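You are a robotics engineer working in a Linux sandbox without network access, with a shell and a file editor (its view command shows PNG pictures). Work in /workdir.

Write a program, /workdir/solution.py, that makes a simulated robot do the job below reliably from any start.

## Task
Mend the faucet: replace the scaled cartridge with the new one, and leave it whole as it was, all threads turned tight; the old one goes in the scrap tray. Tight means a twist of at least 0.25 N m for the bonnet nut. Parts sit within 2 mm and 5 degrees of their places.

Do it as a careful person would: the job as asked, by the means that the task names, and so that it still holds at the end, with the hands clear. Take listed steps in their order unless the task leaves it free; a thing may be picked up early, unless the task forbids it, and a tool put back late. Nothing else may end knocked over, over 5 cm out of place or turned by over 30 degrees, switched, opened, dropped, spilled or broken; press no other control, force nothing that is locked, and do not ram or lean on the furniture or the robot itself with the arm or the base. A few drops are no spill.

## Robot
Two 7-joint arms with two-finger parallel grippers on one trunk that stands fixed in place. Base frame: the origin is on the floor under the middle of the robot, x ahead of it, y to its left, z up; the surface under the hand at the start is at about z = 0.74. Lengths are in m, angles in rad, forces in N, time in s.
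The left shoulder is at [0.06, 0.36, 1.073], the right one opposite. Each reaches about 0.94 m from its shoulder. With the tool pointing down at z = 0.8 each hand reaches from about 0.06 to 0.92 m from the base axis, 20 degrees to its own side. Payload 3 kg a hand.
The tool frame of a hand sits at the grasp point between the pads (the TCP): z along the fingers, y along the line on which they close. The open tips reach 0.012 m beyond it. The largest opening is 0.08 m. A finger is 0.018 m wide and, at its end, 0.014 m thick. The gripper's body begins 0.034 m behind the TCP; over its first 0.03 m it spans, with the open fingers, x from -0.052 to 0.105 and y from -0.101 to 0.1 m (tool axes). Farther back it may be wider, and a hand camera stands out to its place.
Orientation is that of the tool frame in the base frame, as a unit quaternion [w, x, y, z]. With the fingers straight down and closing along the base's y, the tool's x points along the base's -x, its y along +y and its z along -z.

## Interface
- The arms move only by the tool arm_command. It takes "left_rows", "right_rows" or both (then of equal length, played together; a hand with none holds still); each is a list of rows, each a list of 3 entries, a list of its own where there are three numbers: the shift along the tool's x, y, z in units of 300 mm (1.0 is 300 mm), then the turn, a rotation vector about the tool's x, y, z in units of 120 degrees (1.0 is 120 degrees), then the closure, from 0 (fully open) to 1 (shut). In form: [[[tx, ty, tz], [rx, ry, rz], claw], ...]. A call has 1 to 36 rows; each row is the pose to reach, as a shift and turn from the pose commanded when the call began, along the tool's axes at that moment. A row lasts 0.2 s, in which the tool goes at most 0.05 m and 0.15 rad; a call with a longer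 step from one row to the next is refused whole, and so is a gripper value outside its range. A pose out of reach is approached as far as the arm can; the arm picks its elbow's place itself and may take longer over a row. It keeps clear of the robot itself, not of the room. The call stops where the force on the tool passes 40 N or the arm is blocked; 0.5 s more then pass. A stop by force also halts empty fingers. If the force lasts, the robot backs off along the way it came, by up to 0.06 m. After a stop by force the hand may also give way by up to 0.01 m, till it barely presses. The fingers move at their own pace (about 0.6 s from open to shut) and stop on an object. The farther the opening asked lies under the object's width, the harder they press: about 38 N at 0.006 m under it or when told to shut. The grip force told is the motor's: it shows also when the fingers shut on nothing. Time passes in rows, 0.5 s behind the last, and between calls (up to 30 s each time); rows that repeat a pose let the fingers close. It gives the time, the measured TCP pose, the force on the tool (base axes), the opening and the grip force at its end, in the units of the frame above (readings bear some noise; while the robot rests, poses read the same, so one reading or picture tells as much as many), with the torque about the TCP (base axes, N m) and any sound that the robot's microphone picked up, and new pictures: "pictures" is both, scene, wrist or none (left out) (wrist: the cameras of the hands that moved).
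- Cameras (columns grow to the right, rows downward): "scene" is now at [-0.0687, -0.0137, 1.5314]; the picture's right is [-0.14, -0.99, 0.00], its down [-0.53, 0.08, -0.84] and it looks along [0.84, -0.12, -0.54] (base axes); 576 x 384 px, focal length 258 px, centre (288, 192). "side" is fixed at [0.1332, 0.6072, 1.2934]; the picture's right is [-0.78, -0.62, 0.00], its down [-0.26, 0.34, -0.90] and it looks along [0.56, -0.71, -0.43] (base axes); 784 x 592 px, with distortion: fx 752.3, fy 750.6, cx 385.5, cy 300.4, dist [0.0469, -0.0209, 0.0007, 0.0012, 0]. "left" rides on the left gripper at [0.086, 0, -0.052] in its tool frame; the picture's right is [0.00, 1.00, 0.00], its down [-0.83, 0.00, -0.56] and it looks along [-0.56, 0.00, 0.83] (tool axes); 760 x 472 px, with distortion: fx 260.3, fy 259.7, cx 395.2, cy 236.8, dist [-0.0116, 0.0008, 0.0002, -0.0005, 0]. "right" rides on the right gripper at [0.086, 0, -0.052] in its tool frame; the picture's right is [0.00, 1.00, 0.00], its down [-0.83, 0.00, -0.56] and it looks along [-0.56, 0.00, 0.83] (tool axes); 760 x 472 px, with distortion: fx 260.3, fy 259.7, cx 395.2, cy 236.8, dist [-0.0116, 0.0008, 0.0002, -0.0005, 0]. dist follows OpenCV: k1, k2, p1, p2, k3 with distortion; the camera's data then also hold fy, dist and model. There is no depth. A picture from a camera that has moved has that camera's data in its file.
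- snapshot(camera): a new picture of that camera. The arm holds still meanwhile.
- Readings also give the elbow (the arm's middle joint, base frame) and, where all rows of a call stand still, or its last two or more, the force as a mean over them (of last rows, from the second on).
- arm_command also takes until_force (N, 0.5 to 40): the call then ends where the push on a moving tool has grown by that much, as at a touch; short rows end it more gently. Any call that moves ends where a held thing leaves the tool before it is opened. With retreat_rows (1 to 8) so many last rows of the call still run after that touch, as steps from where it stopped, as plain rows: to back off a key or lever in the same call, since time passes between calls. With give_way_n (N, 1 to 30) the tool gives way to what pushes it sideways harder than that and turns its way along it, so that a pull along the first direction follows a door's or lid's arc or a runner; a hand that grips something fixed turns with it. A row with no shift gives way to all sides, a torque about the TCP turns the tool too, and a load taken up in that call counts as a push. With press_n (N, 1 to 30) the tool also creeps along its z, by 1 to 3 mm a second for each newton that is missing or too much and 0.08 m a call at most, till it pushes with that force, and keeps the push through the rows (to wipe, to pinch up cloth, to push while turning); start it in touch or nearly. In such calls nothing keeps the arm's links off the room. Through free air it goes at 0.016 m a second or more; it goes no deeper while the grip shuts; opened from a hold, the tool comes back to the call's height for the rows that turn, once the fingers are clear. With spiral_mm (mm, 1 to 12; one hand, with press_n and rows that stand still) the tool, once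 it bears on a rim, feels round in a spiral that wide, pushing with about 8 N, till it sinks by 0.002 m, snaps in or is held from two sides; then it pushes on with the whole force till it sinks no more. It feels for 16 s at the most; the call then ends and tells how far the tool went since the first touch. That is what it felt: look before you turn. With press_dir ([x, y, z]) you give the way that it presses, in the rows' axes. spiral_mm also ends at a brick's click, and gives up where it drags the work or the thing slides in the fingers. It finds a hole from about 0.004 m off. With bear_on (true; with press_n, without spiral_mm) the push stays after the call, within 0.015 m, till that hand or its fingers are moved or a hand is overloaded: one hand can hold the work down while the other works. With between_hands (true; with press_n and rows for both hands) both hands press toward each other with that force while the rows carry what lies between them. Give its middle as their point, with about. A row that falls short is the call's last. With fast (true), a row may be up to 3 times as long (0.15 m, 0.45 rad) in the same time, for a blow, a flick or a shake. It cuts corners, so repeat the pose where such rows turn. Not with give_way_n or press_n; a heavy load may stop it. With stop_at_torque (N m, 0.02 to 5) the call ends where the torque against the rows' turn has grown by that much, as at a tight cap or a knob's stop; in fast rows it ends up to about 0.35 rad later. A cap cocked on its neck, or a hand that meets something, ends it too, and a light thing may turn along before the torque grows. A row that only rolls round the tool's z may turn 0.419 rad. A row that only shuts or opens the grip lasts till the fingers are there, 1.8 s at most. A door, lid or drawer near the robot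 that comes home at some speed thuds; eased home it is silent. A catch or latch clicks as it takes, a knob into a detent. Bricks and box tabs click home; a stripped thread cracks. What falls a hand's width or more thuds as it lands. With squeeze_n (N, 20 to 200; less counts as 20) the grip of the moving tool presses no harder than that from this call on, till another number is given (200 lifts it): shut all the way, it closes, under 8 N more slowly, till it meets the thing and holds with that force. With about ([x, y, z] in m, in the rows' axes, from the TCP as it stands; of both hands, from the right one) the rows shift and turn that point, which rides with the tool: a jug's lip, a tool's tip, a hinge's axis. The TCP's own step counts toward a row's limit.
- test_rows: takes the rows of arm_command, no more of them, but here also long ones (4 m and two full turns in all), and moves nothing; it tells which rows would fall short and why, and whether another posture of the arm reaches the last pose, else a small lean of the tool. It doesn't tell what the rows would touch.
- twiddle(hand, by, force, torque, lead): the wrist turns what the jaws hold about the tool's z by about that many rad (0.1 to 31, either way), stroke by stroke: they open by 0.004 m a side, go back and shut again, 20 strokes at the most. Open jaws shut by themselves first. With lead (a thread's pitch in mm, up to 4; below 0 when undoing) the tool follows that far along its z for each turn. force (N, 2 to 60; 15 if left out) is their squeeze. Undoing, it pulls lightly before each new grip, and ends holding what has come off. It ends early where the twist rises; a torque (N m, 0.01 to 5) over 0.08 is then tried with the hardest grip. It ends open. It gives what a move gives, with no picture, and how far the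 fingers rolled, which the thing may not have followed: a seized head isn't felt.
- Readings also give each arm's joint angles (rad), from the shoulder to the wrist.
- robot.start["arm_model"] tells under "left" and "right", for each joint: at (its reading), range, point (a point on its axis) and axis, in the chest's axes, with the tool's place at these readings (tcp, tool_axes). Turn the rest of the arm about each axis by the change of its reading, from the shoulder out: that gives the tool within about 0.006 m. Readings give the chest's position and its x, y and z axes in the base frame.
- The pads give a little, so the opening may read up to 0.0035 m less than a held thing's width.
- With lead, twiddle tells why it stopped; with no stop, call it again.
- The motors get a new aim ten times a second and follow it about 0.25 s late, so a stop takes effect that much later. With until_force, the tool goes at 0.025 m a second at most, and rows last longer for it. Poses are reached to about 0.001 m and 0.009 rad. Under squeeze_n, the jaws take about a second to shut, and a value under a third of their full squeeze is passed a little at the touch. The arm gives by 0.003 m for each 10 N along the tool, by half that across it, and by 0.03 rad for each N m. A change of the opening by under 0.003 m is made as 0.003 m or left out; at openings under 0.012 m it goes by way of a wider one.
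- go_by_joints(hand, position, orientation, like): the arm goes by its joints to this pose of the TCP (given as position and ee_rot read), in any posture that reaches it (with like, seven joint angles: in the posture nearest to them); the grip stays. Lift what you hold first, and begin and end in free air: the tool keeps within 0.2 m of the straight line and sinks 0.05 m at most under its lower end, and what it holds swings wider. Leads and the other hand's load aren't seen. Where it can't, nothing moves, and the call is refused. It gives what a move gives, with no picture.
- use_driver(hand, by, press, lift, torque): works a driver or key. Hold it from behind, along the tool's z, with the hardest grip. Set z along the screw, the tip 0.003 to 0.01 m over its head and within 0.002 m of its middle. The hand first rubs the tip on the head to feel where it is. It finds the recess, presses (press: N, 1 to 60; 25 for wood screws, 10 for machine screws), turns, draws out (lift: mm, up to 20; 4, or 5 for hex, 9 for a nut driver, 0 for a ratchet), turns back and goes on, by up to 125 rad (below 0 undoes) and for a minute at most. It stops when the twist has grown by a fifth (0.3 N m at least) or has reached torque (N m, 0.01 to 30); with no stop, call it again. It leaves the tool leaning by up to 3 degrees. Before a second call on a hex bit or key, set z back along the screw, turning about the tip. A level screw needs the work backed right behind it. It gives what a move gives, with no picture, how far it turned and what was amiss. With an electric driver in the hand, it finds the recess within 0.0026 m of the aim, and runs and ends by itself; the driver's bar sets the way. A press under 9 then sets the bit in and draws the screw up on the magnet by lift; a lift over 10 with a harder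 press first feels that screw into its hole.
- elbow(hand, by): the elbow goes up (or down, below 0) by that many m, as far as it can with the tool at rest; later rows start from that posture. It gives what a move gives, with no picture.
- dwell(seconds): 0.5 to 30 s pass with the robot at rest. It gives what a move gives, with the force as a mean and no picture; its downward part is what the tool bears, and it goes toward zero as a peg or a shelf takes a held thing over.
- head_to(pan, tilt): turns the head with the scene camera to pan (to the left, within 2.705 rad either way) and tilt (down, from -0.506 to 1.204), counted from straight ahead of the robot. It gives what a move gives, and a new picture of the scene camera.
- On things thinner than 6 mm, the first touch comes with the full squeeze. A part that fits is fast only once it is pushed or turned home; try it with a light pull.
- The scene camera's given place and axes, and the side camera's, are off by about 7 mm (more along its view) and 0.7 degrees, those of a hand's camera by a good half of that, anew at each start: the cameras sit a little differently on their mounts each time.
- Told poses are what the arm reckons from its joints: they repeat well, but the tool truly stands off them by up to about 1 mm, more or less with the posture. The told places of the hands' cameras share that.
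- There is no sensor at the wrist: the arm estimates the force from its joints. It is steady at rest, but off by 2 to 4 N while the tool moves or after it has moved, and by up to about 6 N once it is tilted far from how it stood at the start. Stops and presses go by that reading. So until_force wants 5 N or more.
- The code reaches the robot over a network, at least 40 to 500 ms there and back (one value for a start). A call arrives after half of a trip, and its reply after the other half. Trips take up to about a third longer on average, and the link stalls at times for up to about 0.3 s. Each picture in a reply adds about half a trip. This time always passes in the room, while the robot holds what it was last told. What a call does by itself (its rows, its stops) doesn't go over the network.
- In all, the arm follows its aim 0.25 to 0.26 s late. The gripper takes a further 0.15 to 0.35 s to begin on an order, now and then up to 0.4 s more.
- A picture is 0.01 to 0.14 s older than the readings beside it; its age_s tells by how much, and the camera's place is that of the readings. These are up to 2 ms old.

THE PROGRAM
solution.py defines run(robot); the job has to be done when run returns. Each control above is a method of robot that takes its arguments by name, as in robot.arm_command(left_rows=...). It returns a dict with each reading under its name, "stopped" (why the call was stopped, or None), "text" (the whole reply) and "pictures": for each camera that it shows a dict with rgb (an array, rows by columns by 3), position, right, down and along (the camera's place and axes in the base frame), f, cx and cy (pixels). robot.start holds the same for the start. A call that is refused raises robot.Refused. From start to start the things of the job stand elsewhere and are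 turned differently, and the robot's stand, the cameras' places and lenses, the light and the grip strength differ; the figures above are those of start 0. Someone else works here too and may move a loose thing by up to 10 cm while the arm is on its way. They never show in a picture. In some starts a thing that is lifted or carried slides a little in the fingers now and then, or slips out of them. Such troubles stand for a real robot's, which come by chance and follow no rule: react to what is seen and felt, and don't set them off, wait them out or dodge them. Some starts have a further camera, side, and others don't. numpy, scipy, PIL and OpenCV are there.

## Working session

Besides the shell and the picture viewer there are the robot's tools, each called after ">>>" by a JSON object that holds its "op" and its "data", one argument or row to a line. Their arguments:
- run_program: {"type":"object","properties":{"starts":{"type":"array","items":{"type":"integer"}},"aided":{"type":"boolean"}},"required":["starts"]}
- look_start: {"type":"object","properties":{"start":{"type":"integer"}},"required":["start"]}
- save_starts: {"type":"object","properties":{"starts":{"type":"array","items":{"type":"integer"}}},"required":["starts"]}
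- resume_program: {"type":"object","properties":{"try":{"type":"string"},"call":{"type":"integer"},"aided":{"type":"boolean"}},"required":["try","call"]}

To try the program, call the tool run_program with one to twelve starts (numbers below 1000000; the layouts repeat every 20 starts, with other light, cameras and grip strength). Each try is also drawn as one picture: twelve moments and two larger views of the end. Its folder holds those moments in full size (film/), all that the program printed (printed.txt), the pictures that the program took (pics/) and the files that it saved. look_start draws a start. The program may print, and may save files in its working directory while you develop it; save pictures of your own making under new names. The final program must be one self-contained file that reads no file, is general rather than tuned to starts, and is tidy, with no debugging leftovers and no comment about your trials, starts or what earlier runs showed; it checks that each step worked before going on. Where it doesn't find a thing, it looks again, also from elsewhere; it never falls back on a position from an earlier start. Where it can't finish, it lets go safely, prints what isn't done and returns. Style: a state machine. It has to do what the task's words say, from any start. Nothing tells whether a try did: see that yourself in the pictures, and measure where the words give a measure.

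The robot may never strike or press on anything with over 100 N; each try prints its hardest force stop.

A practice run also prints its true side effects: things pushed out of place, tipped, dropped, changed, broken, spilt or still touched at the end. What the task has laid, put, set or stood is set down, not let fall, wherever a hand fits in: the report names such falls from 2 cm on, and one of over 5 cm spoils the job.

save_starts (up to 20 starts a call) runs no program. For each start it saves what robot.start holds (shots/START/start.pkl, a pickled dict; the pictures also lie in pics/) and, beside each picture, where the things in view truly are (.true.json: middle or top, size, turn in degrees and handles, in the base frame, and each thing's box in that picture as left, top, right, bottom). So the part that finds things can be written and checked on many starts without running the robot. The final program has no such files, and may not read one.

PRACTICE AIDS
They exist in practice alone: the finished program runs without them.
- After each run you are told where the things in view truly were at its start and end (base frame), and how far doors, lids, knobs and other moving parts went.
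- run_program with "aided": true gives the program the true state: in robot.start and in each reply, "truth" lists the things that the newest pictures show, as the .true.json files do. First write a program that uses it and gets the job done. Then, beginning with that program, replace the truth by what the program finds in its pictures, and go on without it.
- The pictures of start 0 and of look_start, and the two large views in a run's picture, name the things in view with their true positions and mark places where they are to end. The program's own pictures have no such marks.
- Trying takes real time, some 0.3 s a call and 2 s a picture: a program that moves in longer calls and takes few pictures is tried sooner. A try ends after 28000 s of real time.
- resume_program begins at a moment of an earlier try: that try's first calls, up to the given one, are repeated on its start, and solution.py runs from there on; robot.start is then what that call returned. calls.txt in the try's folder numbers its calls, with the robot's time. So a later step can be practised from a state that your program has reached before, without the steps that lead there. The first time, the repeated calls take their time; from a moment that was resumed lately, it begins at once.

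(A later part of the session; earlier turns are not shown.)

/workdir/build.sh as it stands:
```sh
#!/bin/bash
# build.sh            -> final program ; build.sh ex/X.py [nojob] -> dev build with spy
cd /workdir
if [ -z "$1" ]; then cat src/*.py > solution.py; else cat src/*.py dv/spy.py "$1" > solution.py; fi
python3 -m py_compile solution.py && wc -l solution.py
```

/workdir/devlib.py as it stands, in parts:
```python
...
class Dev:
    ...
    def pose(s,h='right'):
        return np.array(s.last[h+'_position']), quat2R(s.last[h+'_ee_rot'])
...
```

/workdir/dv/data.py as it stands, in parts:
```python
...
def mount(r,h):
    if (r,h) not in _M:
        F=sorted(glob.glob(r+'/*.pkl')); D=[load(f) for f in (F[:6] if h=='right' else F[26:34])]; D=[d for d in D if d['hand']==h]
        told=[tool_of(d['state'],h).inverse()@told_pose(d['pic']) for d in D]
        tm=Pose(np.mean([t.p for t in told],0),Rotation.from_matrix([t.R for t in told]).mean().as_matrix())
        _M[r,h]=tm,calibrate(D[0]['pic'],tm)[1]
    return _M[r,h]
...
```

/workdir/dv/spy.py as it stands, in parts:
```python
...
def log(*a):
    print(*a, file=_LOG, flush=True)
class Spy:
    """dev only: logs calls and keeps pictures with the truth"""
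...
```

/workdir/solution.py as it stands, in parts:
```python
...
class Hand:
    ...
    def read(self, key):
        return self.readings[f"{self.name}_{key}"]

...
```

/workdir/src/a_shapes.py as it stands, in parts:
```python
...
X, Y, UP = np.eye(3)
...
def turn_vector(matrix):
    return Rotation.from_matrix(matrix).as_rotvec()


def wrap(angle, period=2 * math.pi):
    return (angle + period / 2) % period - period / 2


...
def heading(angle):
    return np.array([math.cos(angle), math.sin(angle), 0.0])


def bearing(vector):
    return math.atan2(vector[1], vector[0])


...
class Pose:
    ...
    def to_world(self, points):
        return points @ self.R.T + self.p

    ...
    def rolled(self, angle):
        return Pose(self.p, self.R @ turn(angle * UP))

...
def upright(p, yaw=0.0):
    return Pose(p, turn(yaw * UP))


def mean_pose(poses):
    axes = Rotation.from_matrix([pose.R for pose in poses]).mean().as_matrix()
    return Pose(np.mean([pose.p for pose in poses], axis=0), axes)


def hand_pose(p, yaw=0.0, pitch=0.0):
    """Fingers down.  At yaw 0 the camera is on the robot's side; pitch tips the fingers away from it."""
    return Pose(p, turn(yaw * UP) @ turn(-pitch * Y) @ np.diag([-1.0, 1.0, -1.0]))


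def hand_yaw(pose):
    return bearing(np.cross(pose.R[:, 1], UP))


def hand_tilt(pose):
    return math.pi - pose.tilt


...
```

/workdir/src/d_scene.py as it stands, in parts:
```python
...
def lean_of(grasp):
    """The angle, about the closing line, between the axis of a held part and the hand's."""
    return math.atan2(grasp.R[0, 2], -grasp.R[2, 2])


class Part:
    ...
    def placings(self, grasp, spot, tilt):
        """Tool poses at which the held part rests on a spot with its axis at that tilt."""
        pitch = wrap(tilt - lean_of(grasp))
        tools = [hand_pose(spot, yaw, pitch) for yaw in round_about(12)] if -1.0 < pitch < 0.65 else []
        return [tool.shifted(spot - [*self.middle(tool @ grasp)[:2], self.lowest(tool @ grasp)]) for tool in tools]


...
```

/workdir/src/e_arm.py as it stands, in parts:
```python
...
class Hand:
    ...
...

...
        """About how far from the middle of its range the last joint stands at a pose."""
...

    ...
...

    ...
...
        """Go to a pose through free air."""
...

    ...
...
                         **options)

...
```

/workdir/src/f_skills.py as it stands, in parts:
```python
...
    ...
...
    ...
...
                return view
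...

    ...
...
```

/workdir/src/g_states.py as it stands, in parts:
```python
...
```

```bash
                match, pose = seek(model, guesses, view.among([(BODY, self.faucet)]), lattice((24, 24, 0), (2, 2, 1)),
                                   keep=2, shift=(6, 6, 0.3), twist=(0.1, 0.1, 4))
                return pose if match > 0.3 else guesses[1]
        return None

    def find_leaflet(self, view):
        """The leaflet leans back from the line where its white meets the table."""
        bright = cv2.morphologyEx(view.mask("white") & view.mask("shine"), cv2.MORPH_OPEN, np.ones((3, 3), np.uint8))
        x, y = np.meshgrid(np.arange(0.55, 1.15, 0.004), np.arange(-0.75, 0.55, 0.01))
        floor = np.stack([x, y, 0 * x + self.table], -1)
        pixels = view.camera.project(floor)
        seen = view.among(self.things()[:2]).shows(floor.reshape(-1, 3)).reshape(x.shape)
        white, green = (sample(np.float32(mask), pixels) * seen for mask in (bright, view.mask("table") & ~bright))
        edge = (green[:, :-6] + green[:, 1:-5] > 1.5) & (white[:, 4:-2] < 0.5) & (white[:, 5:-1] + white[:, 6:] > 1.2)
        foot, best = floor[:, 4:-2][edge], ([], 0.0)
        for yaw in np.arange(-0.7, 0.7, 0.02):
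            depth = foot @ heading(yaw)
            for line in np.abs(depth - depth[:, None]) < 0.004:
                if line.sum() > len(best[0]):
                    best = np.flatnonzero(line), yaw
        if len(best[0]) < 15:
            return None
        guess = upright(np.median(foot[best[0]], axis=0), best[1])
        return seek(LEAFLET, [guess], view, lattice((6, 150, 0), (3, 2, 1)) @ guess.R.T,
                    shift=(5, 10, 0.3), twist=(0.1, 0.1, 2))[1]

    def survey(self, view):
        """Note the things that only stand by, as far as the view shows them."""
        self.tray = self.find_flat(view, TRAY, "red", 0.025) or self.tray
        self.board = self.find_flat(view, BOARD, "wood", 0.012) or self.board
        self.leaflet = self.find_leaflet(view) or self.leaflet

    def shows_tray(self, view):
        """Whether the tray is still in its place: red within its rim and not around it."""
        view = view.among(self.things()[:2] + [(p.model, p.pose) for p in self.parts if p.pose is not None])
        grid = lattice((90, 110, 0), (5, 5, 1))
        beyond = (np.abs(grid[:, :2]) - TRAY.high[:2]).max(1)
        within = view.share_of("red", self.tray.to_world(grid[beyond < -0.01] + 0.02 * UP))
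        around = view.among([(TRAY, self.tray)]).share_of("red", self.tray.to_world(grid[beyond > 0.012]))
        return (within or 0) > 0.7 and (around or 0) < 0.15

    def rating(self, part, view, pose):
        """How well a part at a pose explains the view, by outline and colour."""
        return view.match(part.model, pose) * min(1.0, 0.3 + view.colour_match(part.model, pose))

    def best_roll(self, part, views, pose, count):
        """Turn a cartridge about its axis till its rib and square stem fit the views."""
        barrel, keys = Model(*part.model.solids[:2]), Model(*part.model.solids[2:])

        def evidence(rolled):
            total = 0.0
            for view in views:
                behind = view.among([(barrel, rolled)])
                total += (behind.support(keys, rolled) - 0.3).sum()
                total -= 20 * (behind.share_of("blue", rolled.to_world(keys.skins[1] * [1, 0.6, 1])) or 0.0)
            return total
        return max((pose.rolled(angle) for angle in round_about(count)), key=evidence)

    def refine(self, part, pose, views):
        """Fit a loose part near a pose to the views, of which the last is the closest: (rating, pose)."""
        views = [view.among(self.things(part)) for view in views]
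        freedom = dict(shift=(4, 4, 4), twist=(4, 4, 8))
        pose = seek(part.model, [pose], views[-1], lattice((15, 15, 9), (1, 1, 3)), **freedom)[1]
        pose = fit(part.model, pose, views, reach=4, **freedom)
        if part.is_cartridge:
            pose = fit(part.model, self.best_roll(part, views, pose, 36), views, reach=3, **freedom)
        rating = self.rating(part, views[-1], pose)
        return rating, upright(part.middle(pose) - part.model.middle, pose.yaw) if pose.tilt < 0.06 else pose

    def track(self, part, views):
        """Bring a part's pose up to date; False if the last view doesn't show it about there."""
        if part.seated:
            return self.track_faucet(views[-1])
        rating, pose = self.refine(part, part.pose, views)
        if rating >= SURE:
            part.pose = pose
        return rating >= SURE

    def track_held(self, part, view, tool, grasp):
        """How a part now sits in the fingers; None if it isn't seen there."""
        guess, axes = tool @ grasp, tool.R
        freedom = dict(shift=(2, 0.5, 3), twist=(0.5, 4, 5), axes=axes)
        near = fit(part.model, guess, [view], **freedom)
        guesses = [guess.turned(angle * axes[:, 1], tool.p) for angle in np.arange(-5, 6) * 0.12]
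        wide = seek(part.model, guesses, view, lattice((12, 0, 18), (1, 1, 1)) @ axes.T, **freedom)
        match, pose = max((view.match(part.model, near) + 0.02, near), wide, key=lambda entry: entry[0])
        if part.is_cartridge:
            pose = self.best_roll(part, [view], pose, 4)
        return part.squared(tool.inverse() @ pose) if match >= SURE else None

    def candidates(self, part, view, spots=None):
        """Poses that a lost part may have in the view, the likeliest first; spots are where to try."""
        view, found = view.among(self.things(part)), []
        if spots is None:
            spots = []
            for middle, _ in view.blobs(part.colour, self.table + 0.025, 2e-5, 8e-3):
                unexplained = on_bench(middle) and view.shows(middle[None] + 0.01 * UP)[0]
                if unexplained and all(np.linalg.norm(middle - spot) > 0.02 for spot in spots):
                    spots.append(middle)
        rests = part.rests()
        for spot in spots:
            guesses = [rest.shifted([spot[0], spot[1], self.table + 0.008]) for rest in rests]
            pose = seek(part.model, guesses, view, lattice((24, 24, 0), (2, 2, 1)),
                        keep=4, shift=(8, 8, 8), twist=(5, 5, 10))[1]
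            skin = pose.to_world(part.model.skin)
            if view.shows(skin).mean() > 0.4 and self.occupied(skin, -2 * MM, part).mean() < 0.2:
                found.append((self.rating(part, view, pose), pose))
        return [pose for rating, pose in sorted(found, key=lambda entry: -entry[0]) if rating > 0.75 * SURE]
E
cat > src/e_arm.py <<'E'


# ---------------------------------------------------------------------------------------------
# Arms
# ---------------------------------------------------------------------------------------------

OPENING = 0.08
WRIST_MIDDLE, WRIST_SWING = -0.785, 2.5      # the range of the last joint that is used
ARM_LENGTH = 0.70                            # from the shoulder to the wrist's last joint but one


class Trouble(Exception):
    """A step did not work out."""


class Hand:
    """One arm with its gripper and camera."""

    def __init__(self, robot, name):
        self.robot, self.name = robot, name
        self.side = 1 if name == "left" else -1
        self.shoulder = np.array([0.06, 0.36 * self.side, 1.073])
        self.rest = hand_pose([0.46, 0.42 * self.side, 1.08])
        self.note(robot.start)
        self.aim, self.calm_calls, self.closure, self.heard = self.pose, 1, 0.0, ""
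        self.mount, self.told_mounts = None, []
        self.held, self.grasp = None, None       # the part that it carries, and its pose in the tool frame

    def note(self, readings):
        w, x, y, z = readings[f"{self.name}_ee_rot"]
        self.pose = Pose(readings[f"{self.name}_position"], Rotation.from_quat([x, y, z, w]).as_matrix())
        self.width = readings[f"{self.name}_width"]

    def picture(self):
        """A new picture.  The told place of the camera is steadier than the tool's, so it refines that."""
        picture = self.robot.snapshot(camera=self.name)["pictures"][self.name]
        self.told_mounts.append(self.pose.inverse() @ told_pose(picture))
        self.pose = told_pose(picture) @ mean_pose(self.told_mounts).inverse()
        return picture

    def view(self, picture=None):
        picture = picture or self.picture()
        return View(picture, self.pose @ self.mount, [(gripper(round(self.width / MM)), self.pose)])

    def skin(self, width):
        """Points on the hand at that opening, in the tool frame."""
        return np.vstack([gripper(round(width / MM)).skin, CAMERA_BODY.skin])

    def wrist(self, pose):
        """Where the wrist's last joint but one lies at a pose."""
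        along = pose.R[:, 2]
        inward = self.shoulder - pose.p
        return pose.p - 0.207 * along + 0.088 * unit(inward - (inward @ along) * along)

    def winding(self, pose):
        """About how far from the middle of its range the last joint stands at a pose."""
        return wrap(self.side * (hand_yaw(pose) - bearing(self.wrist(pose) - self.shoulder)) - WRIST_MIDDLE)

    def wound(self, pose, winding):
        """An upright pose, rolled till the last joint stands at that winding."""
        return pose.rolled(self.side * (self.winding(pose) - winding))

    def effort(self, pose):
        """Upright poses with the wrist at ease and the arm not stretched cost least."""
        stretch = np.linalg.norm(self.wrist(pose) - self.shoulder) - ARM_LENGTH
        return 4 * hand_tilt(pose) + 0.4 * abs(self.winding(pose) + 0.5 * WRIST_MIDDLE) + 10 * max(0, stretch + 0.02)

    def may_reach(self, pose):
        wrist = self.wrist(pose)
        return (np.linalg.norm(wrist - self.shoulder) < ARM_LENGTH and wrist[2] > TABLE_GUESS + 0.13
                and abs(self.winding(pose)) < WRIST_SWING)

    def reaches(self, pose):
        """Ask the robot whether the arm gets to a pose from above."""
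        over = pose.raised(0.06)
        reply = self.robot.test_rows(**self.rows(self.path(self.aim, over, 0.15, 0.6) + [pose]))
        return "every row is in reach" in reply["text"]

    def path(self, start, goal, step, angle_step):
        """Poses along a straight line; the hand turns the way that its last joint allows."""
        spin = self.side * (self.winding(goal) - self.winding(start))
        spin += wrap(hand_yaw(goal) - hand_yaw(start) - spin)
        lean = turn_vector(start.R.T @ turn(-spin * UP) @ goal.R)
        count = math.ceil(max(np.linalg.norm(goal.p - start.p) / step,
                              (abs(spin) + np.linalg.norm(lean)) / angle_step, 1))
        return [Pose(start.p + s * (goal.p - start.p), turn(s * spin * UP) @ start.R @ turn(s * lean))
                for s in np.arange(1, count + 1) / count]

    def rows(self, poses):
        steps = [self.aim.inverse() @ pose for pose in poses]
        return {f"{self.name}_rows": [[(s.p / 0.3).tolist(), (turn_vector(s.R) / math.radians(120)).tolist(),
                                       self.closure] for s in steps]}

    def play(self, poses, **options):
        """Run through poses; gives why the arm stopped early, or None."""
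        while poses:
            count = 1
            while count < min(36, len(poses)) and self.aim.is_near(poses[count], 1.0, 2.0):
                count += 1
            reply = self.robot.arm_command(**self.rows(poses[:count]), **options)
            self.note(reply)
            self.heard += str(reply.get("heard") or "")
            self.aim, poses = poses[count - 1], poses[count:]
            # The commanded pose isn't told: it is followed by reckoning and drawn toward the readings.
            calm = not reply["stopped"] and "press_n" not in options and self.aim.is_near(self.pose, 3 * MM, 0.03)
            self.calm_calls = self.calm_calls + 1 if calm else 0
            trust = 1 / np.clip(self.calm_calls, 1, 4)
            shift, twist = self.pose.p - self.aim.p, turn_vector(self.pose.R @ self.aim.R.T)
            self.aim = self.aim.turned(trust * twist).shifted(trust * shift)
            if reply["stopped"] and "left the tool" in reply["stopped"]:
                raise Trouble(f"the {self.name} hand lost what it held")
            if reply["stopped"]:
                return reply["stopped"]
        return None

    def move(self, goal, step=0.035, **options):
        """Go to a pose through free air."""
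        if not self.aim.is_near(goal, 0.4 * MM, 0.005):
            stopped = self.play(self.path(self.aim, goal, step, 0.13), **options)
            if stopped or not self.pose.is_near(goal, 0.008, 0.1):
                raise Trouble(f"the {self.name} arm did not arrive: {stopped or 'it fell short'}")

    def creep(self, goal):
        """Go to a pose close to things, ready to stop at a touch."""
        self.move(goal, 0.005, until_force=12)

    def touch(self, goal):
        """Go toward a pose till something is felt; False if nothing is."""
        return bool(self.play(self.path(self.aim, goal, 0.0025, 0.05), until_force=6))

    def press(self, force, rolls=(0,) * 10, **options):
        """Push straight down while the hand rolls through the given angles."""
        down = (-UP @ self.aim.R).tolist()
        return self.play([self.aim.turned(-angle * UP) for angle in rolls], press_n=force, press_dir=down, **options)

    def roll(self, angle, step=0.4, **options):
        """Turn about the tool's own axis; gives why it stopped early, or None."""
        return self.play([self.aim.rolled(a) for a in np.linspace(0, angle, 1 + math.ceil(abs(angle) / step))[1:]],
                         **options)

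    def grip(self, width):
        closure = float(np.clip(1 - width / OPENING, 0, 1))
        if closure != self.closure:
            self.closure, self.calm_calls = closure, 0
            self.play([self.aim] * 2)
            self.calm_calls = 0
E
cat > src/f_skills.py <<'E'


# ---------------------------------------------------------------------------------------------
# Looking, fetching, placing and fastening
# ---------------------------------------------------------------------------------------------

PITCH, THREAD_TURNS = 0.0015, 4
TIGHT = 0.4           # N m, with a margin over the twist that is asked for


class Mechanic:
    """The skills that the job is made of.  Each raises Trouble if it does not work out."""

    def __init__(self, robot):
        self.right, self.left = Hand(robot, "right"), Hand(robot, "left")
        self.scene = Scene()
        self.overview = None

    # Getting about

    def route(self, hand, goal):
        """Go up, across at the lowest height that is free, and down."""
        skin = hand.skin(hand.width)
        if hand.held:
            skin = np.vstack([skin, hand.grasp.to_world(hand.held.model.skin)])
        far = np.linalg.norm((goal.p - hand.aim.p)[:2]) > 0.03
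        for cruise in self.scene.table + np.arange(0.14 if far else 0.04, 0.42, 0.02):
            start, end = (pose.raised(max(0, cruise - pose.p[2])) for pose in (hand.aim, goal))
            if all(self.scene.is_free(pose.to_world(skin), 0.012) for pose in hand.path(start, end, 0.015, 0.1)):
                hand.move(start)
                hand.move(end)
                return hand.creep(goal)
        raise Trouble(f"the {hand.name} hand has no free way")

    def travel(self, hand, goal):
        """Bring a hand to a pose, with the other one out of the way."""
        other = self.left if hand is self.right else self.right
        if not other.aim.is_near(other.rest, 0.02, 0.2):
            self.route(other, other.rest)
        self.route(hand, goal)

    def is_workable(self, hand, tool, width, margin):
        """Whether a hand at that opening can come down to a pose without touching anything."""
        poses = [tool.raised(height) for height in (0, 0.03, 0.06)]
        return (all(hand.may_reach(pose) for pose in poses)
                and all(self.scene.is_free(pose.to_world(hand.skin(width)), margin) for pose in poses))

    # Looking

    def calibrate(self, hand):
        """Find the camera's true mount from the open fingertips, twice alike."""
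        hand.grip(OPENING)
        found = []
        for yaw in (0, -0.3, 0.3, -0.6, 0.6, 0):
            hand.move(hand.rest.rolled(yaw))
            match, mount = calibrate(hand.picture(), mean_pose(hand.told_mounts))
            alike = [other for other in found if other.is_near(mount, MM, 0.01)]
            if match > SURE and alike:
                hand.mount = mean_pose(alike + [mount])
                return
            found.append(mount)
        raise Trouble(f"the {hand.name} camera does not show its fingers")

    def lookouts(self, hands):
        """Views of the table from one high place after another."""
        for x, y, pitch in ((0.5, 0.15, 0), (0.68, 0.25, -0.4), (0.48, 0.36, -0.5), (0.62, 0.0, -0.3)):
            for hand in hands:
                self.travel(hand, hand_pose([x, y * hand.side, 1.07], 0, pitch))
                view = self.look(hand)
                yield view

    def look(self, hand):
        """A view from where the hand is.  A part that it carries is checked and measured anew."""
        view = hand.view()
        if not hand.held:
            return view
        grasp = self.scene.track_held(hand.held, view, hand.pose, hand.grasp) if hand.width > 0.004 else None
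        if grasp is None:
            raise Trouble(f"the {hand.held.name} is not seen in the fingers")
        hand.grasp = grasp
        return view.among([(hand.held.model, hand.pose @ grasp)])

    def find_faucet(self, hand):
        for view in self.lookouts([hand]):
            if (self.scene.faucet and self.scene.track_faucet(view)) or self.scene.find_faucet(view):
                self.scene.survey(view)
                return view
        raise Trouble("the faucet is not to be seen")

    def find_tray(self):
        for view in self.lookouts([self.left]):
            self.scene.survey(view)
            if self.scene.tray and self.scene.shows_tray(view):
                return
        raise Trouble("the scrap tray is not to be seen")

    def close_views(self, part, point):
        """Up to two views of a point from nearby and from different sides."""
        for hand in (self.right, self.left):
            facing, poses = bearing(point - hand.shoulder), []
            for swing, back, pitch in itertools.product((-0.6, 0.6, 0, -1.4, 1.4, 2.2), (0.01, 0.07), (0, 0.4)):
                yaw = facing - hand.side * swing
                pose = hand_pose(point - back * heading(yaw) + 0.11 * UP, yaw, pitch)
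                eye = (pose @ hand.mount).p
                hidden = any(m.hides(p.to_local(point[None]), p.to_local(eye))[0] for m, p in self.scene.things(part))
                apart = all(abs(wrap(yaw - hand_yaw(other))) > 0.5 for other in poses)
                if len(poses) < 2 and apart and not hidden and self.is_workable(hand, pose, OPENING, 0.015):
                    poses.append(pose)
            if poses:
                hand.grip(OPENING)
                return [self.travel(hand, pose) or self.look(hand) for pose in poses]
        return []

    def examine(self, part, guess):
        """Have a close look at what may be a part, and keep its pose if it is."""
        part.pose = guess
        views = self.close_views(part, part.middle(guess) + 0.005 * UP)
        part.pose = None
        guesses = [guess] + [pose for view in views for pose in self.scene.candidates(part, view, [part.middle(guess)])]
        fitted = [self.scene.refine(part, pose, views)[1] for pose in guesses] if views else []
        ratings = [min(self.scene.rating(part, view.among(self.scene.things()), pose) for view in views)
                   for pose in fitted]
        if ratings and max(ratings) >= SURE:
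            part.pose = fitted[np.argmax(ratings)]
        return part.pose is not None

    def locate(self, part):
        """Search for a loose part whose place isn't known."""
        if part.pose is not None:
            return
        for view in self.lookouts([self.right, self.left]):
            if self.scene.track_faucet(view) or self.scene.find_faucet(view):
                self.scene.survey(view)
            if any(self.examine(part, guess) for guess in self.scene.candidates(part, view)[:3]):
                return
        raise Trouble(f"the {part.name} is not to be found")

    # Where a part can go: each gives the tool poses for a part that is held in that way

    def onto_faucet(self, part, grasp):
        seats = [self.scene.seat(part).rolled(angle) for angle in round_about(24 if part.is_round else 1)]
        return [tool for tool in (seat @ grasp.inverse() for seat in seats) if hand_tilt(tool) < 0.35]

    def onto(self, spots, *tilts):
        return lambda part, grasp: (tool for tilt in tilts for spot in spots
                                    for tool in part.placings(grasp, spot, tilt))

    def onto_table(self, *tilts):
        return self.onto(self.scene.free_spots(self.overview), *tilts)

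    def into_tray(self):
        spots = [self.scene.tray.to_world(np.array([0, y, TRAY_FLOOR])) for y in (0, -0.025, 0.025)]
        return self.onto(spots, 0, math.pi / 2, -math.pi / 2)

    def destination(self, hand, part, grasp, place, width):
        """The easiest tool pose at which a held part is at its place; None if there is none."""
        tools = list(enumerate(place(part, grasp)))
        for _, tool in sorted(tools, key=lambda entry: hand.effort(entry[1]) + entry[0] // 12):
            if self.is_workable(hand, tool, width, 0.002) and (hand_tilt(tool) < 0.1 or hand.reaches(tool)):
                return tool
        return None

    def plan(self, hand, part, place):
        """The easiest grip from which a part can go to a place, and the opening for it; or None."""
        def cost(tool):
            return hand.effort(tool) + 0.3 * abs(wrap(hand_yaw(tool) - hand_yaw(hand.aim)))
        tools = sorted(part.grips(self.scene.table), key=cost)
        for margin, spare in ((0.008, 0.024), (0.002, 0.024), (0.001, 0.012)):
            width = min(OPENING, part.width + spare)
            for tool in tools:
                grasp = part.squared(tool.inverse() @ part.pose)
                with self.scene.without(part):
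                    usable = (self.is_workable(hand, tool, width, 0.002 if part.seated else margin)
                              and self.destination(hand, part, grasp, place, width))
                if usable and (hand_tilt(tool) < 0.1 or hand.reaches(tool)):
                    return tool, width
        return None

    # Fetching

    def close_on(self, hand, part, tool, views=()):
        """With the open fingers about a part at that tool pose: look, centre them and shut them."""
        height = (part.top if part.stands else part.waist)[0] * UP
        before = part.pose.to_world(height)
        if not self.scene.track(part, [*views, self.look(hand)]):
            raise Trouble(f"the {part.name} is not between the fingers")
        hand.creep(tool.shifted(part.pose.to_world(height) - before))
        hand.grip(0)
        if not -0.005 < hand.width - part.width < (0.008 if part.is_cartridge else 0.003):
            raise Trouble(f"the fingers missed the {part.name}")

    def take(self, hand, part, place):
        """Pick a part up, or off the faucet, so that it can go to a place; False if no grip allows that."""
        views = []
        for _ in range(6):
            self.locate(part)
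            planned = self.plan(hand, part, place)
            if planned is None:
                return False
            tool, width = planned
            if views and hand.aim.is_near(tool.raised(0.05), 0.008, 0.15):
                break
            hand.grip(OPENING)
            self.travel(hand, tool.raised(0.05))
            views = views[-1:] + [self.look(hand)]
            if not self.scene.track(part, views):
                views = []
                if part.seated:
                    self.find_faucet(hand)
                else:
                    part.pose = None
        else:
            raise Trouble(f"the {part.name} does not stay in its place")
        hand.grip(width)
        hand.creep(tool.raised(0.035))
        hand.creep(tool)
        self.close_on(hand, part, tool, views)
        self.lift(hand, part)
        return True

    def lift(self, hand, part):
        """Draw the gripped part up till it is clear."""
        on_faucet, part.seated = self.scene.on_faucet(part), False
        if on_faucet and part is self.scene.nut:
            self.unscrew(hand, part)
        else:
            hand.grasp = part.squared(hand.pose.inverse() @ part.pose)
            if on_faucet and hand.play(hand.path(hand.aim, hand.aim.raised(0.016), 0.001, 0.1)):
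                raise Trouble(f"the {part.name} does not come off")
        hand.held, part.pose = part, None
        top = self.scene.table + STEM_TOP if on_faucet else 0
        hand.creep(hand.aim.raised(max(0.025, top + 0.015 - part.lowest(hand.aim @ hand.grasp))))
        self.look(hand)

    def fetch(self, hand, part, place):
        """Take a part; one that lies badly for that is first set somewhere handier, upright if possible."""
        for _ in range(4):
            if self.take(hand, part, place):
                return
            for tilts, helper in itertools.product(((0,), (math.pi / 2, -math.pi / 2)), (self.right, self.left)):
                table = self.onto_table(*tilts)
                if self.take(helper, part, table):
                    self.set_down(helper, table)
                    break
            else:
                break
        raise Trouble(f"there is no way to take the {part.name}")

    # Placing

    def spare_width(self, hand):
        return min(OPENING, hand.width + 0.024)

    def hover(self, hand, place, height):
        """Hold the carried part that far over its place; gives the view from there."""
        tool = self.destination(hand, hand.held, hand.grasp, place, self.spare_width(hand))
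        if tool is None:
            raise Trouble(f"the {hand.held.name} can't be brought to its place")
        self.travel(hand, tool.raised(height))
        return self.look(hand)

    def nearest(self, hand, place):
        """Of the tool poses that put the carried part at a place, the one that the hand is over."""
        def distance(tool):
            return np.linalg.norm(tool.p - hand.aim.p) + 0.1 * np.linalg.norm(tool.R - hand.aim.R)
        tool = min(place(hand.held, hand.grasp), key=distance, default=None)
        if tool is None:
            raise Trouble(f"the {hand.held.name} has turned in the fingers")
        return tool

    def rest(self, hand):
        """Note that the carried part now rests where it is."""
        part, hand.held = hand.held, None
        part.pose = hand.pose @ hand.grasp
        return part

    def release(self, hand):
        """Open the fingers and go up."""
        hand.grip(self.spare_width(hand))
        hand.move(hand.aim.raised(0.05), 0.015)
        hand.grip(OPENING)

    def set_down(self, hand, place):
        self.hover(hand, place, 0.025)
        self.lower(hand, place)

    def lower(self, hand, place):
        """Lower the carried part till it rests on what is under it, let go, and see that it stays."""
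        tool = self.nearest(hand, place)
        hand.creep(tool.raised(0.02))
        hand.touch(tool.raised(-0.012))
        self.look(hand)
        if abs(hand.pose.p[2] - self.nearest(hand, place).p[2]) > 0.007:
            hand.move(hand.aim.raised(0.04))
            raise Trouble(f"something is in the way of the {hand.held.name}")
        part = self.rest(hand)
        self.release(hand)
        if not self.scene.track(part, [self.look(hand)]):
            part.pose = None
            self.locate(part)

    def gap(self, hand):
        """How far above its seat the carried part is seen to be."""
        self.scene.track_faucet(self.look(hand))
        return (hand.pose @ hand.grasp).p[2] - self.scene.seat(hand.held).p[2]

    def offer(self, hand, part, rest):
        """Bring the carried part onto the faucet till it is at most that far above its seat."""
        top = part.entry if part.is_cartridge else STEM_TOP - part.seat.p[2]
        if not self.scene.track_faucet(self.hover(hand, self.onto_faucet, top + 0.02)):
            self.find_faucet(hand)
            if not self.scene.track_faucet(self.hover(hand, self.onto_faucet, top + 0.02)):
                raise Trouble("the faucet is not where it was")
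        hand.move(self.nearest(hand, self.onto_faucet).raised(top + 0.012))
        hand.heard = ""
        if not hand.touch(self.nearest(hand, self.onto_faucet).raised(part.entry + 0.007)):
            self.gap(hand)
            hand.move(self.nearest(hand, self.onto_faucet).raised(part.entry + 0.005))
            hand.touch(self.nearest(hand, self.onto_faucet).raised(-0.008))
        for _ in range(2):
            gap = self.gap(hand)
            if gap > rest:
                hand.press(10, spiral_mm=3)
                gap = self.gap(hand)
            if gap > rest and not part.is_round:
                hand.press(8, 0.14 * np.sin(round_about(32)))
                gap = self.gap(hand)
            if gap < rest:
                return
        hand.move(hand.aim.raised(top + 0.02 - gap), 0.005)
        raise Trouble(f"the {part.name} does not go onto the faucet")

    # Fastening

    def regrip(self, hand, nut, winding):
        """Let go of the nut, turn the wrist back and take hold again."""
        hand.grip(nut.width + 0.018)
        tool = hand.wound(hand_pose(nut.pose.to_world(nut.top[0] * UP)), winding)
        hand.roll(hand.side * (hand.winding(hand.aim) - winding))
        hand.move(tool)
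        self.close_on(hand, nut, tool)

    def unscrew(self, hand, nut):
        """Turn the gripped nut to the left under a light pull, till it rises off its thread."""
        for stroke in range(2 * THREAD_TURNS + 2):
            if stroke:
                self.regrip(hand, nut, WRIST_SWING)
            hand.grasp, level = nut.squared(hand.pose.inverse() @ nut.pose), hand.pose.p[2]
            angle = (hand.winding(hand.aim) + WRIST_SWING) / 3
            for _ in range(3):
                hand.roll(-angle, 0.145, press_n=5, press_dir=[0, 0, -1])
                if hand.pose.p[2] - level > 0.008:
                    return
        raise Trouble("the bonnet nut does not come off")

    def tighten(self, hand, nut):
        """Turn the nut to the right till it resists, and does so again at once from a fresh grip."""
        resisted, turned = False, 0.0
        while turned < (THREAD_TURNS + 3) * 2 * math.pi:
            self.regrip(hand, nut, -0.5 if resisted else -WRIST_SWING)
            start, stopped = hand.winding(hand.pose), None
            for _ in range(1 if resisted else 3):
                stopped = stopped or hand.roll(1.55, 0.145, press_n=4, stop_at_torque=TIGHT)
            stroke = hand.winding(hand.pose) - start
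            turned += stroke
            if resisted and stopped and stroke < 0.45:
                return
            resisted = bool(stopped)
        raise Trouble("the bonnet nut does not get tight")

    def press_home(self, hand, part):
        """Push a part that rests on its seat till it snaps in."""
        for force in (20, 30, 30):
            if "snap" not in hand.heard:
                hand.press(force)
        if "snap" not in hand.heard:
            raise Trouble(f"the {part.name} does not snap home")

    def confirm_seated(self, hand, part):
        """Let go of a fitted part and see that it sits in its place."""
        self.release(hand)
        view = self.look(hand)
        self.scene.track_faucet(view)
        if not self.scene.track(part, [view]):
            part.pose = None
        if part.pose is None or np.linalg.norm(part.pose.p - self.scene.seat(part).p) > 0.0035:
            raise Trouble(f"the {part.name} does not sit in its place")
        part.seated, part.pose = True, self.scene.seat(part)
E
cat > src/g_states.py <<'E'


# ---------------------------------------------------------------------------------------------
# The state machine
# ---------------------------------------------------------------------------------------------

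class State(enum.Enum):
    SURVEY = "find the things"
    PULL_HANDLE = "pull the handle off"
    PULL_DOME = "pull the trim dome off"
    UNSCREW_NUT = "unscrew the bonnet nut"
    SCRAP_OLD = "put the scaled cartridge in the scrap tray"
    SEAT_NEW = "put the new cartridge in"
    SCREW_NUT = "screw the bonnet nut tight"
    PRESS_DOME = "press the trim dome on"
    PRESS_HANDLE = "press the handle on"
    INSPECT = "check the work"
    RECOVER = "get the hands free"
    GIVE_UP = "let go"
    DONE = "done"


STEPS = list(State)[:list(State).index(State.RECOVER)]
TRIES = 5


class Repair(Mechanic):
    """Each step may be entered again after a mishap: it goes on from what is then seen."""

    def __init__(self, robot):
        super().__init__(robot)
        self.mishaps = (Trouble, robot.Refused)
        self.step, self.failures = State.SURVEY, dict.fromkeys(STEPS, 0)
        self.actions = {
            State.SURVEY: self.survey,
            State.PULL_HANDLE: lambda: self.take_off(self.scene.handle),
            State.PULL_DOME: lambda: self.take_off(self.scene.dome),
            State.UNSCREW_NUT: lambda: self.take_off(self.scene.nut),
            State.SCRAP_OLD: self.scrap_old,
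            State.SEAT_NEW: self.seat_new,
            State.SCREW_NUT: self.screw_nut,
            State.PRESS_DOME: lambda: self.press_on(self.scene.dome),
            State.PRESS_HANDLE: lambda: self.press_on(self.scene.handle),
            State.INSPECT: self.inspect,
            State.RECOVER: self.recover,
            State.GIVE_UP: self.give_up,
        }

    def run(self):
        state = State.SURVEY
        while state is not State.DONE:
            self.step = state if state in STEPS else self.step
            try:
                state = self.actions[state]() or STEPS[STEPS.index(state) + 1]
            except self.mishaps as mishap:
                print(f"Trying to {state.value}: {mishap}")
                self.failures[self.step] += 1
                state = State.RECOVER if self.failures[self.step] < TRIES else State.GIVE_UP

    def survey(self):
        for hand in (self.left, self.right):
            self.calibrate(hand)
        self.find_faucet(self.right)
        self.overview = self.find_faucet(self.right)
        self.locate(self.scene.new)

    def take_off(self, part):
        self.locate(part)
        if self.scene.on_faucet(part):
            table = self.onto_table(0)
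            self.fetch(self.right, part, table)
            self.set_down(self.right, table)

    def scrap_old(self):
        old = self.scene.old
        self.locate(old)
        self.find_tray()
        if not self.scene.in_tray(old):
            self.fetch(self.left, old, self.into_tray())
            if not self.scene.shows_tray(self.hover(self.left, self.into_tray(), 0.04)):
                self.find_tray()
                self.hover(self.left, self.into_tray(), 0.04)
            self.lower(self.left, self.into_tray())
        if not self.scene.in_tray(old):
            raise Trouble("the scaled cartridge is not in the tray")

    def seat_new(self):
        new = self.scene.new
        self.fetch(self.right, new, self.onto_faucet)
        self.offer(self.right, new, 0.004)
        self.confirm_seated(self.right, self.rest(self.right))

    def screw_nut(self):
        nut = self.scene.nut
        self.fetch(self.right, nut, self.onto_faucet)
        self.offer(self.right, nut, THREAD_TURNS * PITCH + 0.003)
        self.tighten(self.right, self.rest(self.right))
        self.confirm_seated(self.right, nut)

    def press_on(self, part):
        self.fetch(self.right, part, self.onto_faucet)
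        self.offer(self.right, part, 0.004)
        self.press_home(self.right, self.rest(self.right))
        self.confirm_seated(self.right, part)

    def inspect(self):
        self.find_faucet(self.right)
        self.find_tray()
        if not self.scene.track(self.scene.old, [self.look(self.left)]):
            self.scene.old.pose = None
        self.scrap_old()
        self.travel(self.left, self.left.rest)
        print("The faucet is mended.")
        return State.DONE

    def recover(self):
        """Put down whatever is still carried, open the hands, and go back to the step."""
        for hand in (self.right, self.left):
            if hand.held and hand.width < 0.004:
                hand.held = None
            if hand.held:
                self.set_down(hand, self.onto_table(0, math.pi / 2, -math.pi / 2))
            elif hand.closure > 0:
                self.release(hand)
        return self.step

    def give_up(self):
        """Let go without dropping anything, and tell what is left."""
        for hand in (self.right, self.left):
            try:
                if hand.held:
                    hand.touch(hand.aim.raised(self.scene.table - hand.aim.p[2]))
                    hand.held = None
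                if hand.closure > 0:
                    self.release(hand)
                self.route(hand, hand.rest)
            except self.mishaps as mishap:
                print(f"Trying to {State.GIVE_UP.value}: {mishap}")
        print("Not done: " + "; ".join(step.value for step in STEPS[STEPS.index(self.step):]) + ".")
        return State.DONE


def run(robot):
    Repair(robot).run()
E
python3 - <<'E'
p='/workdir/src/d_scene.py'; s=open(p).read()
s=s.replace('''    def occupied(self, points, margin, *but):''','''    @contextlib.contextmanager
    def without(self, part):
        """The scene as it will be once a part is picked up."""
        pose, part.pose = part.pose, None
        try:
            yield
        finally:
            part.pose = pose

    def occupied(self, points, margin, *but):''')
s=s.replace("frame = hand_pose(self.model.middle * 0, 0, lean_of(grasp))","frame = hand_pose((0, 0, 0), 0, lean_of(grasp))")
open(p,'w').write(s)
p='/workdir/src/a_shapes.py'; s=open(p).read()
s=s.replace('import copy\n','import contextlib\nimport copy\n')
open(p,'w').write(s)
E
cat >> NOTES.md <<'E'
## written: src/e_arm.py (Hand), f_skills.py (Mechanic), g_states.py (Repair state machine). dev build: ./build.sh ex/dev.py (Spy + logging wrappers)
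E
```

```text
(no output)
```

```bash
cd /workdir && python3 - <<'E'
p='/workdir/src/e_arm.py'; s=open(p).read()
s=s.replace('''        """About how far from the middle of its range the last joint stands at a pose."""
        return wrap(self.side * (hand_yaw(pose) - bearing(self.wrist(pose) - self.shoulder)) - WRIST_MIDDLE)

    def wound(self, pose, winding):
        """An upright pose, rolled till the last joint stands at that winding."""
        return pose.rolled(self.side * (self.winding(pose) - winding))
''','''        """About how far to the right of the middle of its range the last joint is turned at a pose."""
        return wrap(bearing(self.wrist(pose) - self.shoulder) - hand_yaw(pose) + self.side * WRIST_MIDDLE)
''')
s=s.replace('''        return 4 * hand_tilt(pose) + 0.4 * abs(self.winding(pose) + 0.5 * WRIST_MIDDLE) + 10 * max(0, stretch + 0.02)''',
'''        strain = abs(self.winding(pose) - self.side * WRIST_MIDDLE)
        return 4 * hand_tilt(pose) + 0.4 * strain + 10 * max(0, stretch + 0.02)''')
s=s.replace("spin = self.side * (self.winding(goal) - self.winding(start))","spin = self.winding(start) - self.winding(goal)")
open(p,'w').write(s)
p='/workdir/src/f_skills.py'; s=open(p).read()
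s=s.replace('''        tool = hand.wound(hand_pose(nut.pose.to_world(nut.top[0] * UP)), winding)
        hand.roll(hand.side * (hand.winding(hand.aim) - winding))
        hand.move(tool)
''','''        hand.roll(winding - hand.winding(hand.aim))
        tool = hand_pose(nut.pose.to_world(nut.top[0] * UP), hand_yaw(hand.aim))
        hand.move(tool)
''')
s=s.replace('''        tools = list(enumerate(place(part, grasp)))
        for _, tool in sorted(tools, key=lambda entry: hand.effort(entry[1]) + entry[0] // 12):
''','''        tools = place(part, grasp)
        for tool in sorted(tools, key=lambda tool: hand.effort(tool) + 10 * np.linalg.norm(tool.p - tools[0].p)):
''')
s=s.replace('''        return lambda part, grasp: (tool for tilt in tilts for spot in spots
                                    for tool in part.placings(grasp, spot, tilt))''','''        return lambda part, grasp: [tool for tilt in tilts for spot in spots
                                    for tool in part.placings(grasp, spot, tilt)]''')
s=s.replace('''                view = self.look(hand)
                yield view
''','''                yield self.look(hand)
''')
open(p,'w').write(s)
p='/workdir/src/g_states.py'; s=open(p).read()
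s=s.replace("        self.find_faucet(self.right)\n        self.overview","        self.overview")
open(p,'w').write(s)
E
cat > ex/dev.py <<'E'
def _truepose(t):
    c=np.array(t['centre']); a=math.radians(t['yaw']); n=t['name']; c[2]=t['foot_top_z'][0]
    if 'handle' in n: a+=math.pi; c-=0.026*heading(a)
    if 'old faucet' in n: a+=math.pi; c-=0.0495*heading(a)
    if 'cartridge' in n: a-=math.pi/2; c-=0.0013*heading(a)
    return upright(c,a)
_TN={'handle':'faucet handle'}
_f=lambda v,k=1000:'['+' '.join(f'{x*k:.1f}' for x in v)+']'
def _err(spy,name,pose,model=None):
    t=spy.now.get(_TN.get(name,name))
    if t is None or pose is None: return ''
    if t['tilt']>8 and model: return f'ERR mid {_f(pose.to_world(model.middle)-t["centre"])} tilt {math.degrees(pose.tilt):.0f} true {t["tilt"]}'
    P=_truepose(t); return f'ERR {_f(pose.p-P.p)} yaw {math.degrees(wrap(pose.yaw-P.yaw)):.1f} tilt {math.degrees(pose.tilt):.1f} true {t["tilt"]}'
def _hook(cls,name,after=None,before=None):
    f=getattr(cls,name)
    def g(*a,**k):
        if before: before(*a,**k)
        t0=_time.process_time(); r=f(*a,**k)
        if after: after(r,_time.process_time()-t0,*a,**k)
        return r
    setattr(cls,name,g)
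def print(*a):
    log('##',*a); builtins.print(*[str(x)[:170] for x in a])
def dev_run(robot,setup=None):
    spy=Spy(robot); job=Repair(spy); S=job.scene
    P=lambda p:None if p is None else f'{_f(p.p)} yaw {math.degrees(p.yaw):.0f} tilt {math.degrees(p.tilt):.0f}'
    H=lambda p:None if p is None else f'{_f(p.p)} yaw {math.degrees(hand_yaw(p)):.0f} tilt {math.degrees(hand_tilt(p)):.0f}'
    pk=lambda p:None if p is None else (p.p,p.R)
    spy.extra=lambda:dict(mount={h.name:pk(h.mount) for h in (job.left,job.right)},told={h.name:pk(mean_pose(h.told_mounts)) if h.told_mounts else None for h in (job.left,job.right)},held={h.name:h.held and (h.held.name,pk(h.grasp)) for h in (job.left,job.right)},scene=dict({k:pk(getattr(S,k)) for k in ('faucet','tray','board','leaflet')},parts={p.name:(p.seated,pk(p.pose)) for p in S.parts}))
    for st,f in list(job.actions.items()):
        def g(st=st,f=f):
            log('==',st.name,'t',spy.last['t']); spy.tag=st.name.lower(); return f()
        job.actions[st]=g
    last={}
    _hook(View,'match',lambda r,t,*a:last.update(m=max(r,last.get('m',0))))
    clear=lambda *a,**k:last.clear()
    _hook(Scene,'track_faucet',lambda r,t,s,v:log('  faucet',r,f'm {last.get("m",0):.2f}',P(s.faucet),_err(spy,'old faucet',s.faucet)),clear)
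    _hook(Scene,'find_faucet',lambda r,t,s,v:log('  FIND faucet',r,P(s.faucet),_err(spy,'old faucet',s.faucet),f'{t:.1f}s'))
    _hook(Scene,'survey',lambda r,t,s,v:log('  survey tray',P(s.tray),'board',P(s.board),'leaflet',P(s.leaflet)))
    _hook(Scene,'shows_tray',lambda r,t,s,v:log('  shows_tray',r))
    _hook(Scene,'refine',lambda r,t,s,part,*a:log('  refine',part.name,f'r {r[0]:.2f}',P(r[1]),_err(spy,part.name,r[1],part.model)))
    _hook(Scene,'track_held',lambda r,t,s,part,v,tool,g:log('  held',part.name,f'm {last.get("m",0):.2f}',r and f'{_f(r.p)} lean {math.degrees(lean_of(r)):.1f} shift {_f(r.p-g.p)} rot {math.degrees(np.linalg.norm(turn_vector(r.R@g.R.T))):.0f}',r and _err(spy,part.name,tool@r,part.model)),clear)
    _hook(Scene,'candidates',lambda r,t,s,part,*a:log('  candidates',part.name,[P(p) for p in r[:4]],f'{t:.1f}s'))
    _hook(Mechanic,'plan',lambda r,t,s,h,part,pl:log('  plan',h.name,part.name,r and (H(r[0]),round(r[1],3)),f'{t:.1f}s'))
    _hook(Mechanic,'examine',lambda r,t,s,part,g:log('  examine',part.name,r,P(part.pose),f'{t:.1f}s'))
    _hook(Mechanic,'calibrate',lambda r,t,s,h:log('  mount',h.name,_f(h.mount.p),len(h.told_mounts)))
    _hook(Mechanic,'gap',lambda r,t,s,h:log(f'  gap {r*1000:.1f}'))
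    _hook(Hand,'reaches',lambda r,t,h,p:r or log('  NOT REACHED',H(p)))
    if setup: setup(job,spy)
    try: job.run()
    except Exception:
        import traceback; log(traceback.format_exc()); builtins.print(traceback.format_exc()[-700:])
    builtins.print(f'[t {spy.last["t"]:.0f} calls {spy.calls} pics {spy.n} cpu {_time.process_time():.0f}]')
def run(robot): dev_run(robot)
E
./build.sh ex/dev.py
```

```text
1637 solution.py
```

>>> {"op": "run_program", "data": {
  "starts": [0],
  "aided": true
}}

```text
start 0: the program crashed; ended at 0 s after 0 calls; force stops 0; side effects: none; picture: runs/021_start0/film.png
truly, at the start (base frame, m): new cartridge middle [0.633, -0.238, 0.785], turned -165.0 degrees; trim dome middle [0.632, -0.099, 0.852], turned -90.0 degrees; faucet handle middle [0.632, -0.073, 0.891], turned -90.0 degrees; scrap tray top [0.707, 0.223, 0.744], turned -83.0 degrees; scrap tray middle [0.707, 0.223, 0.755], turned -83.0 degrees; faucet parts board middle [0.64, -0.328, 0.746], turned -97.0 degrees; old faucet middle [0.632, -0.05, 0.797], turned -90.0 degrees
truly, at the end (base frame, m): new cartridge middle [0.633, -0.238, 0.785], turned -165.0 degrees; trim dome middle [0.632, -0.099, 0.852], turned -90.0 degrees; faucet handle middle [0.632, -0.073, 0.891], turned -90.0 degrees; scrap tray top [0.707, 0.223, 0.744], turned -83.0 degrees; scrap tray middle [0.707, 0.223, 0.755], turned -83.0 degrees; faucet parts board middle [0.64, -0.328, 0.746], turned -97.0 degrees; old faucet middle [0.632, -0.05, 0.797], turned -90.0 degrees
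Traceback (most recent call last):
  File "solution.py", line 1633, in dev_run
    try: job.run()
         ~~~~~~~^^
  File "solution.py", line 1466, in run
    state = self.actions[state]() or STEPS[STEPS.index(state) + 1]
            ~~~~~~~~~~~~~~~~~~~^^
  File "solution.py", line 1615, in g
    log('==',st.name,'t',spy.last['t']); spy.tag=st.name.lower(); return f()
    ~~~^^^^^^^^^^^^^^^^^^^^^^^^^^^^^^^^
  File "solution.py", line 1562, in log
    print(*a, file=_LOG, flush=True)
    ~~~~~^^^^^^^^^^^^^^^^^^^^^^^^^^^
TypeError: print() got an unexpected keyword argument 'file'

During handling of the above exception, another exception occurred:

Traceback (most recent call last):
  File "solution.py", line 1637, in run
    def run(robot): dev_run(robot)
                    ~~~~~~~^^^^^^^
  File "solution.py", line 1635, in dev_run
    import traceback; log(traceback.format_exc()); builtins.print(traceback.format_exc()[-700:])
                      ~~~^^^^^^^^^^^^^^^^^^^^^^^^
  File "solution.py", line 1562, in log
    print(*a, file=_LOG, flush=True)
    ~~~~~^^^^^^^^^^^^^^^^^^^^^^^^^^^
TypeError: print() got an unexpected keyword argument 'file'
```

```bash
cd /workdir && sed -i 's/    print(\*a, file=_LOG/    builtins.print(*a, file=_LOG/' dv/spy.py && ./build.sh ex/dev.py
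```

```text
1637 solution.py
```

>>> {"op": "run_program", "data": {
  "starts": [0],
  "aided": true
}}

```text
start 0: the program ran to its end; ended at 245 s after 157 calls; force stops 1, the hardest at 40 N; side effects: none; picture: runs/022_start0/film.png
truly, at the start (base frame, m): new cartridge middle [0.633, -0.238, 0.785], turned -165.0 degrees; trim dome middle [0.632, -0.099, 0.852], turned -90.0 degrees; faucet handle middle [0.632, -0.073, 0.891], turned -90.0 degrees; scrap tray top [0.707, 0.223, 0.744], turned -83.0 degrees; scrap tray middle [0.707, 0.223, 0.755], turned -83.0 degrees; faucet parts board middle [0.64, -0.328, 0.746], turned -97.0 degrees; old faucet middle [0.632, -0.05, 0.797], turned -90.0 degrees
truly, at the end (base frame, m): new cartridge middle [0.633, -0.238, 0.785], turned -165.0 degrees; bonnet nut middle [0.632, -0.099, 0.852], turned -173.0 degrees; trim dome middle [0.422, -0.25, 0.759], turned -91.0 degrees; faucet handle middle [0.464, -0.117, 0.756], turned -150.0 degrees; scaled cartridge middle [0.63, -0.1, 0.858], turned -93.0 degrees; scrap tray top [0.707, 0.223, 0.744], turned -83.0 degrees; faucet parts board middle [0.64, -0.328, 0.746], turned -97.0 degrees
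Trying to pull the handle off: the handle can't be brought to its place
Trying to unscrew the bonnet nut: row 1 steps farther than a row can; nothing moved
Trying to unscrew the bonnet nut: the right hand lost what it held
Trying to unscrew the bonnet nut: the right arm did not arrive: stopped in row 3 (right hand): the force on the tool changed by as much as was asked; the commanded pose n
Trying to get the hands free: the bonnet nut is not seen in the fingers
Trying to unscrew the bonnet nut: the bonnet nut is not to be found
Not done: unscrew the bonnet nut; put the scaled cartridge in the scrap tray; put the new cartridge in; screw the bonnet nut tight; press the trim dome on; press the hand
[t 245 calls 156 pics 37 cpu 24]
```

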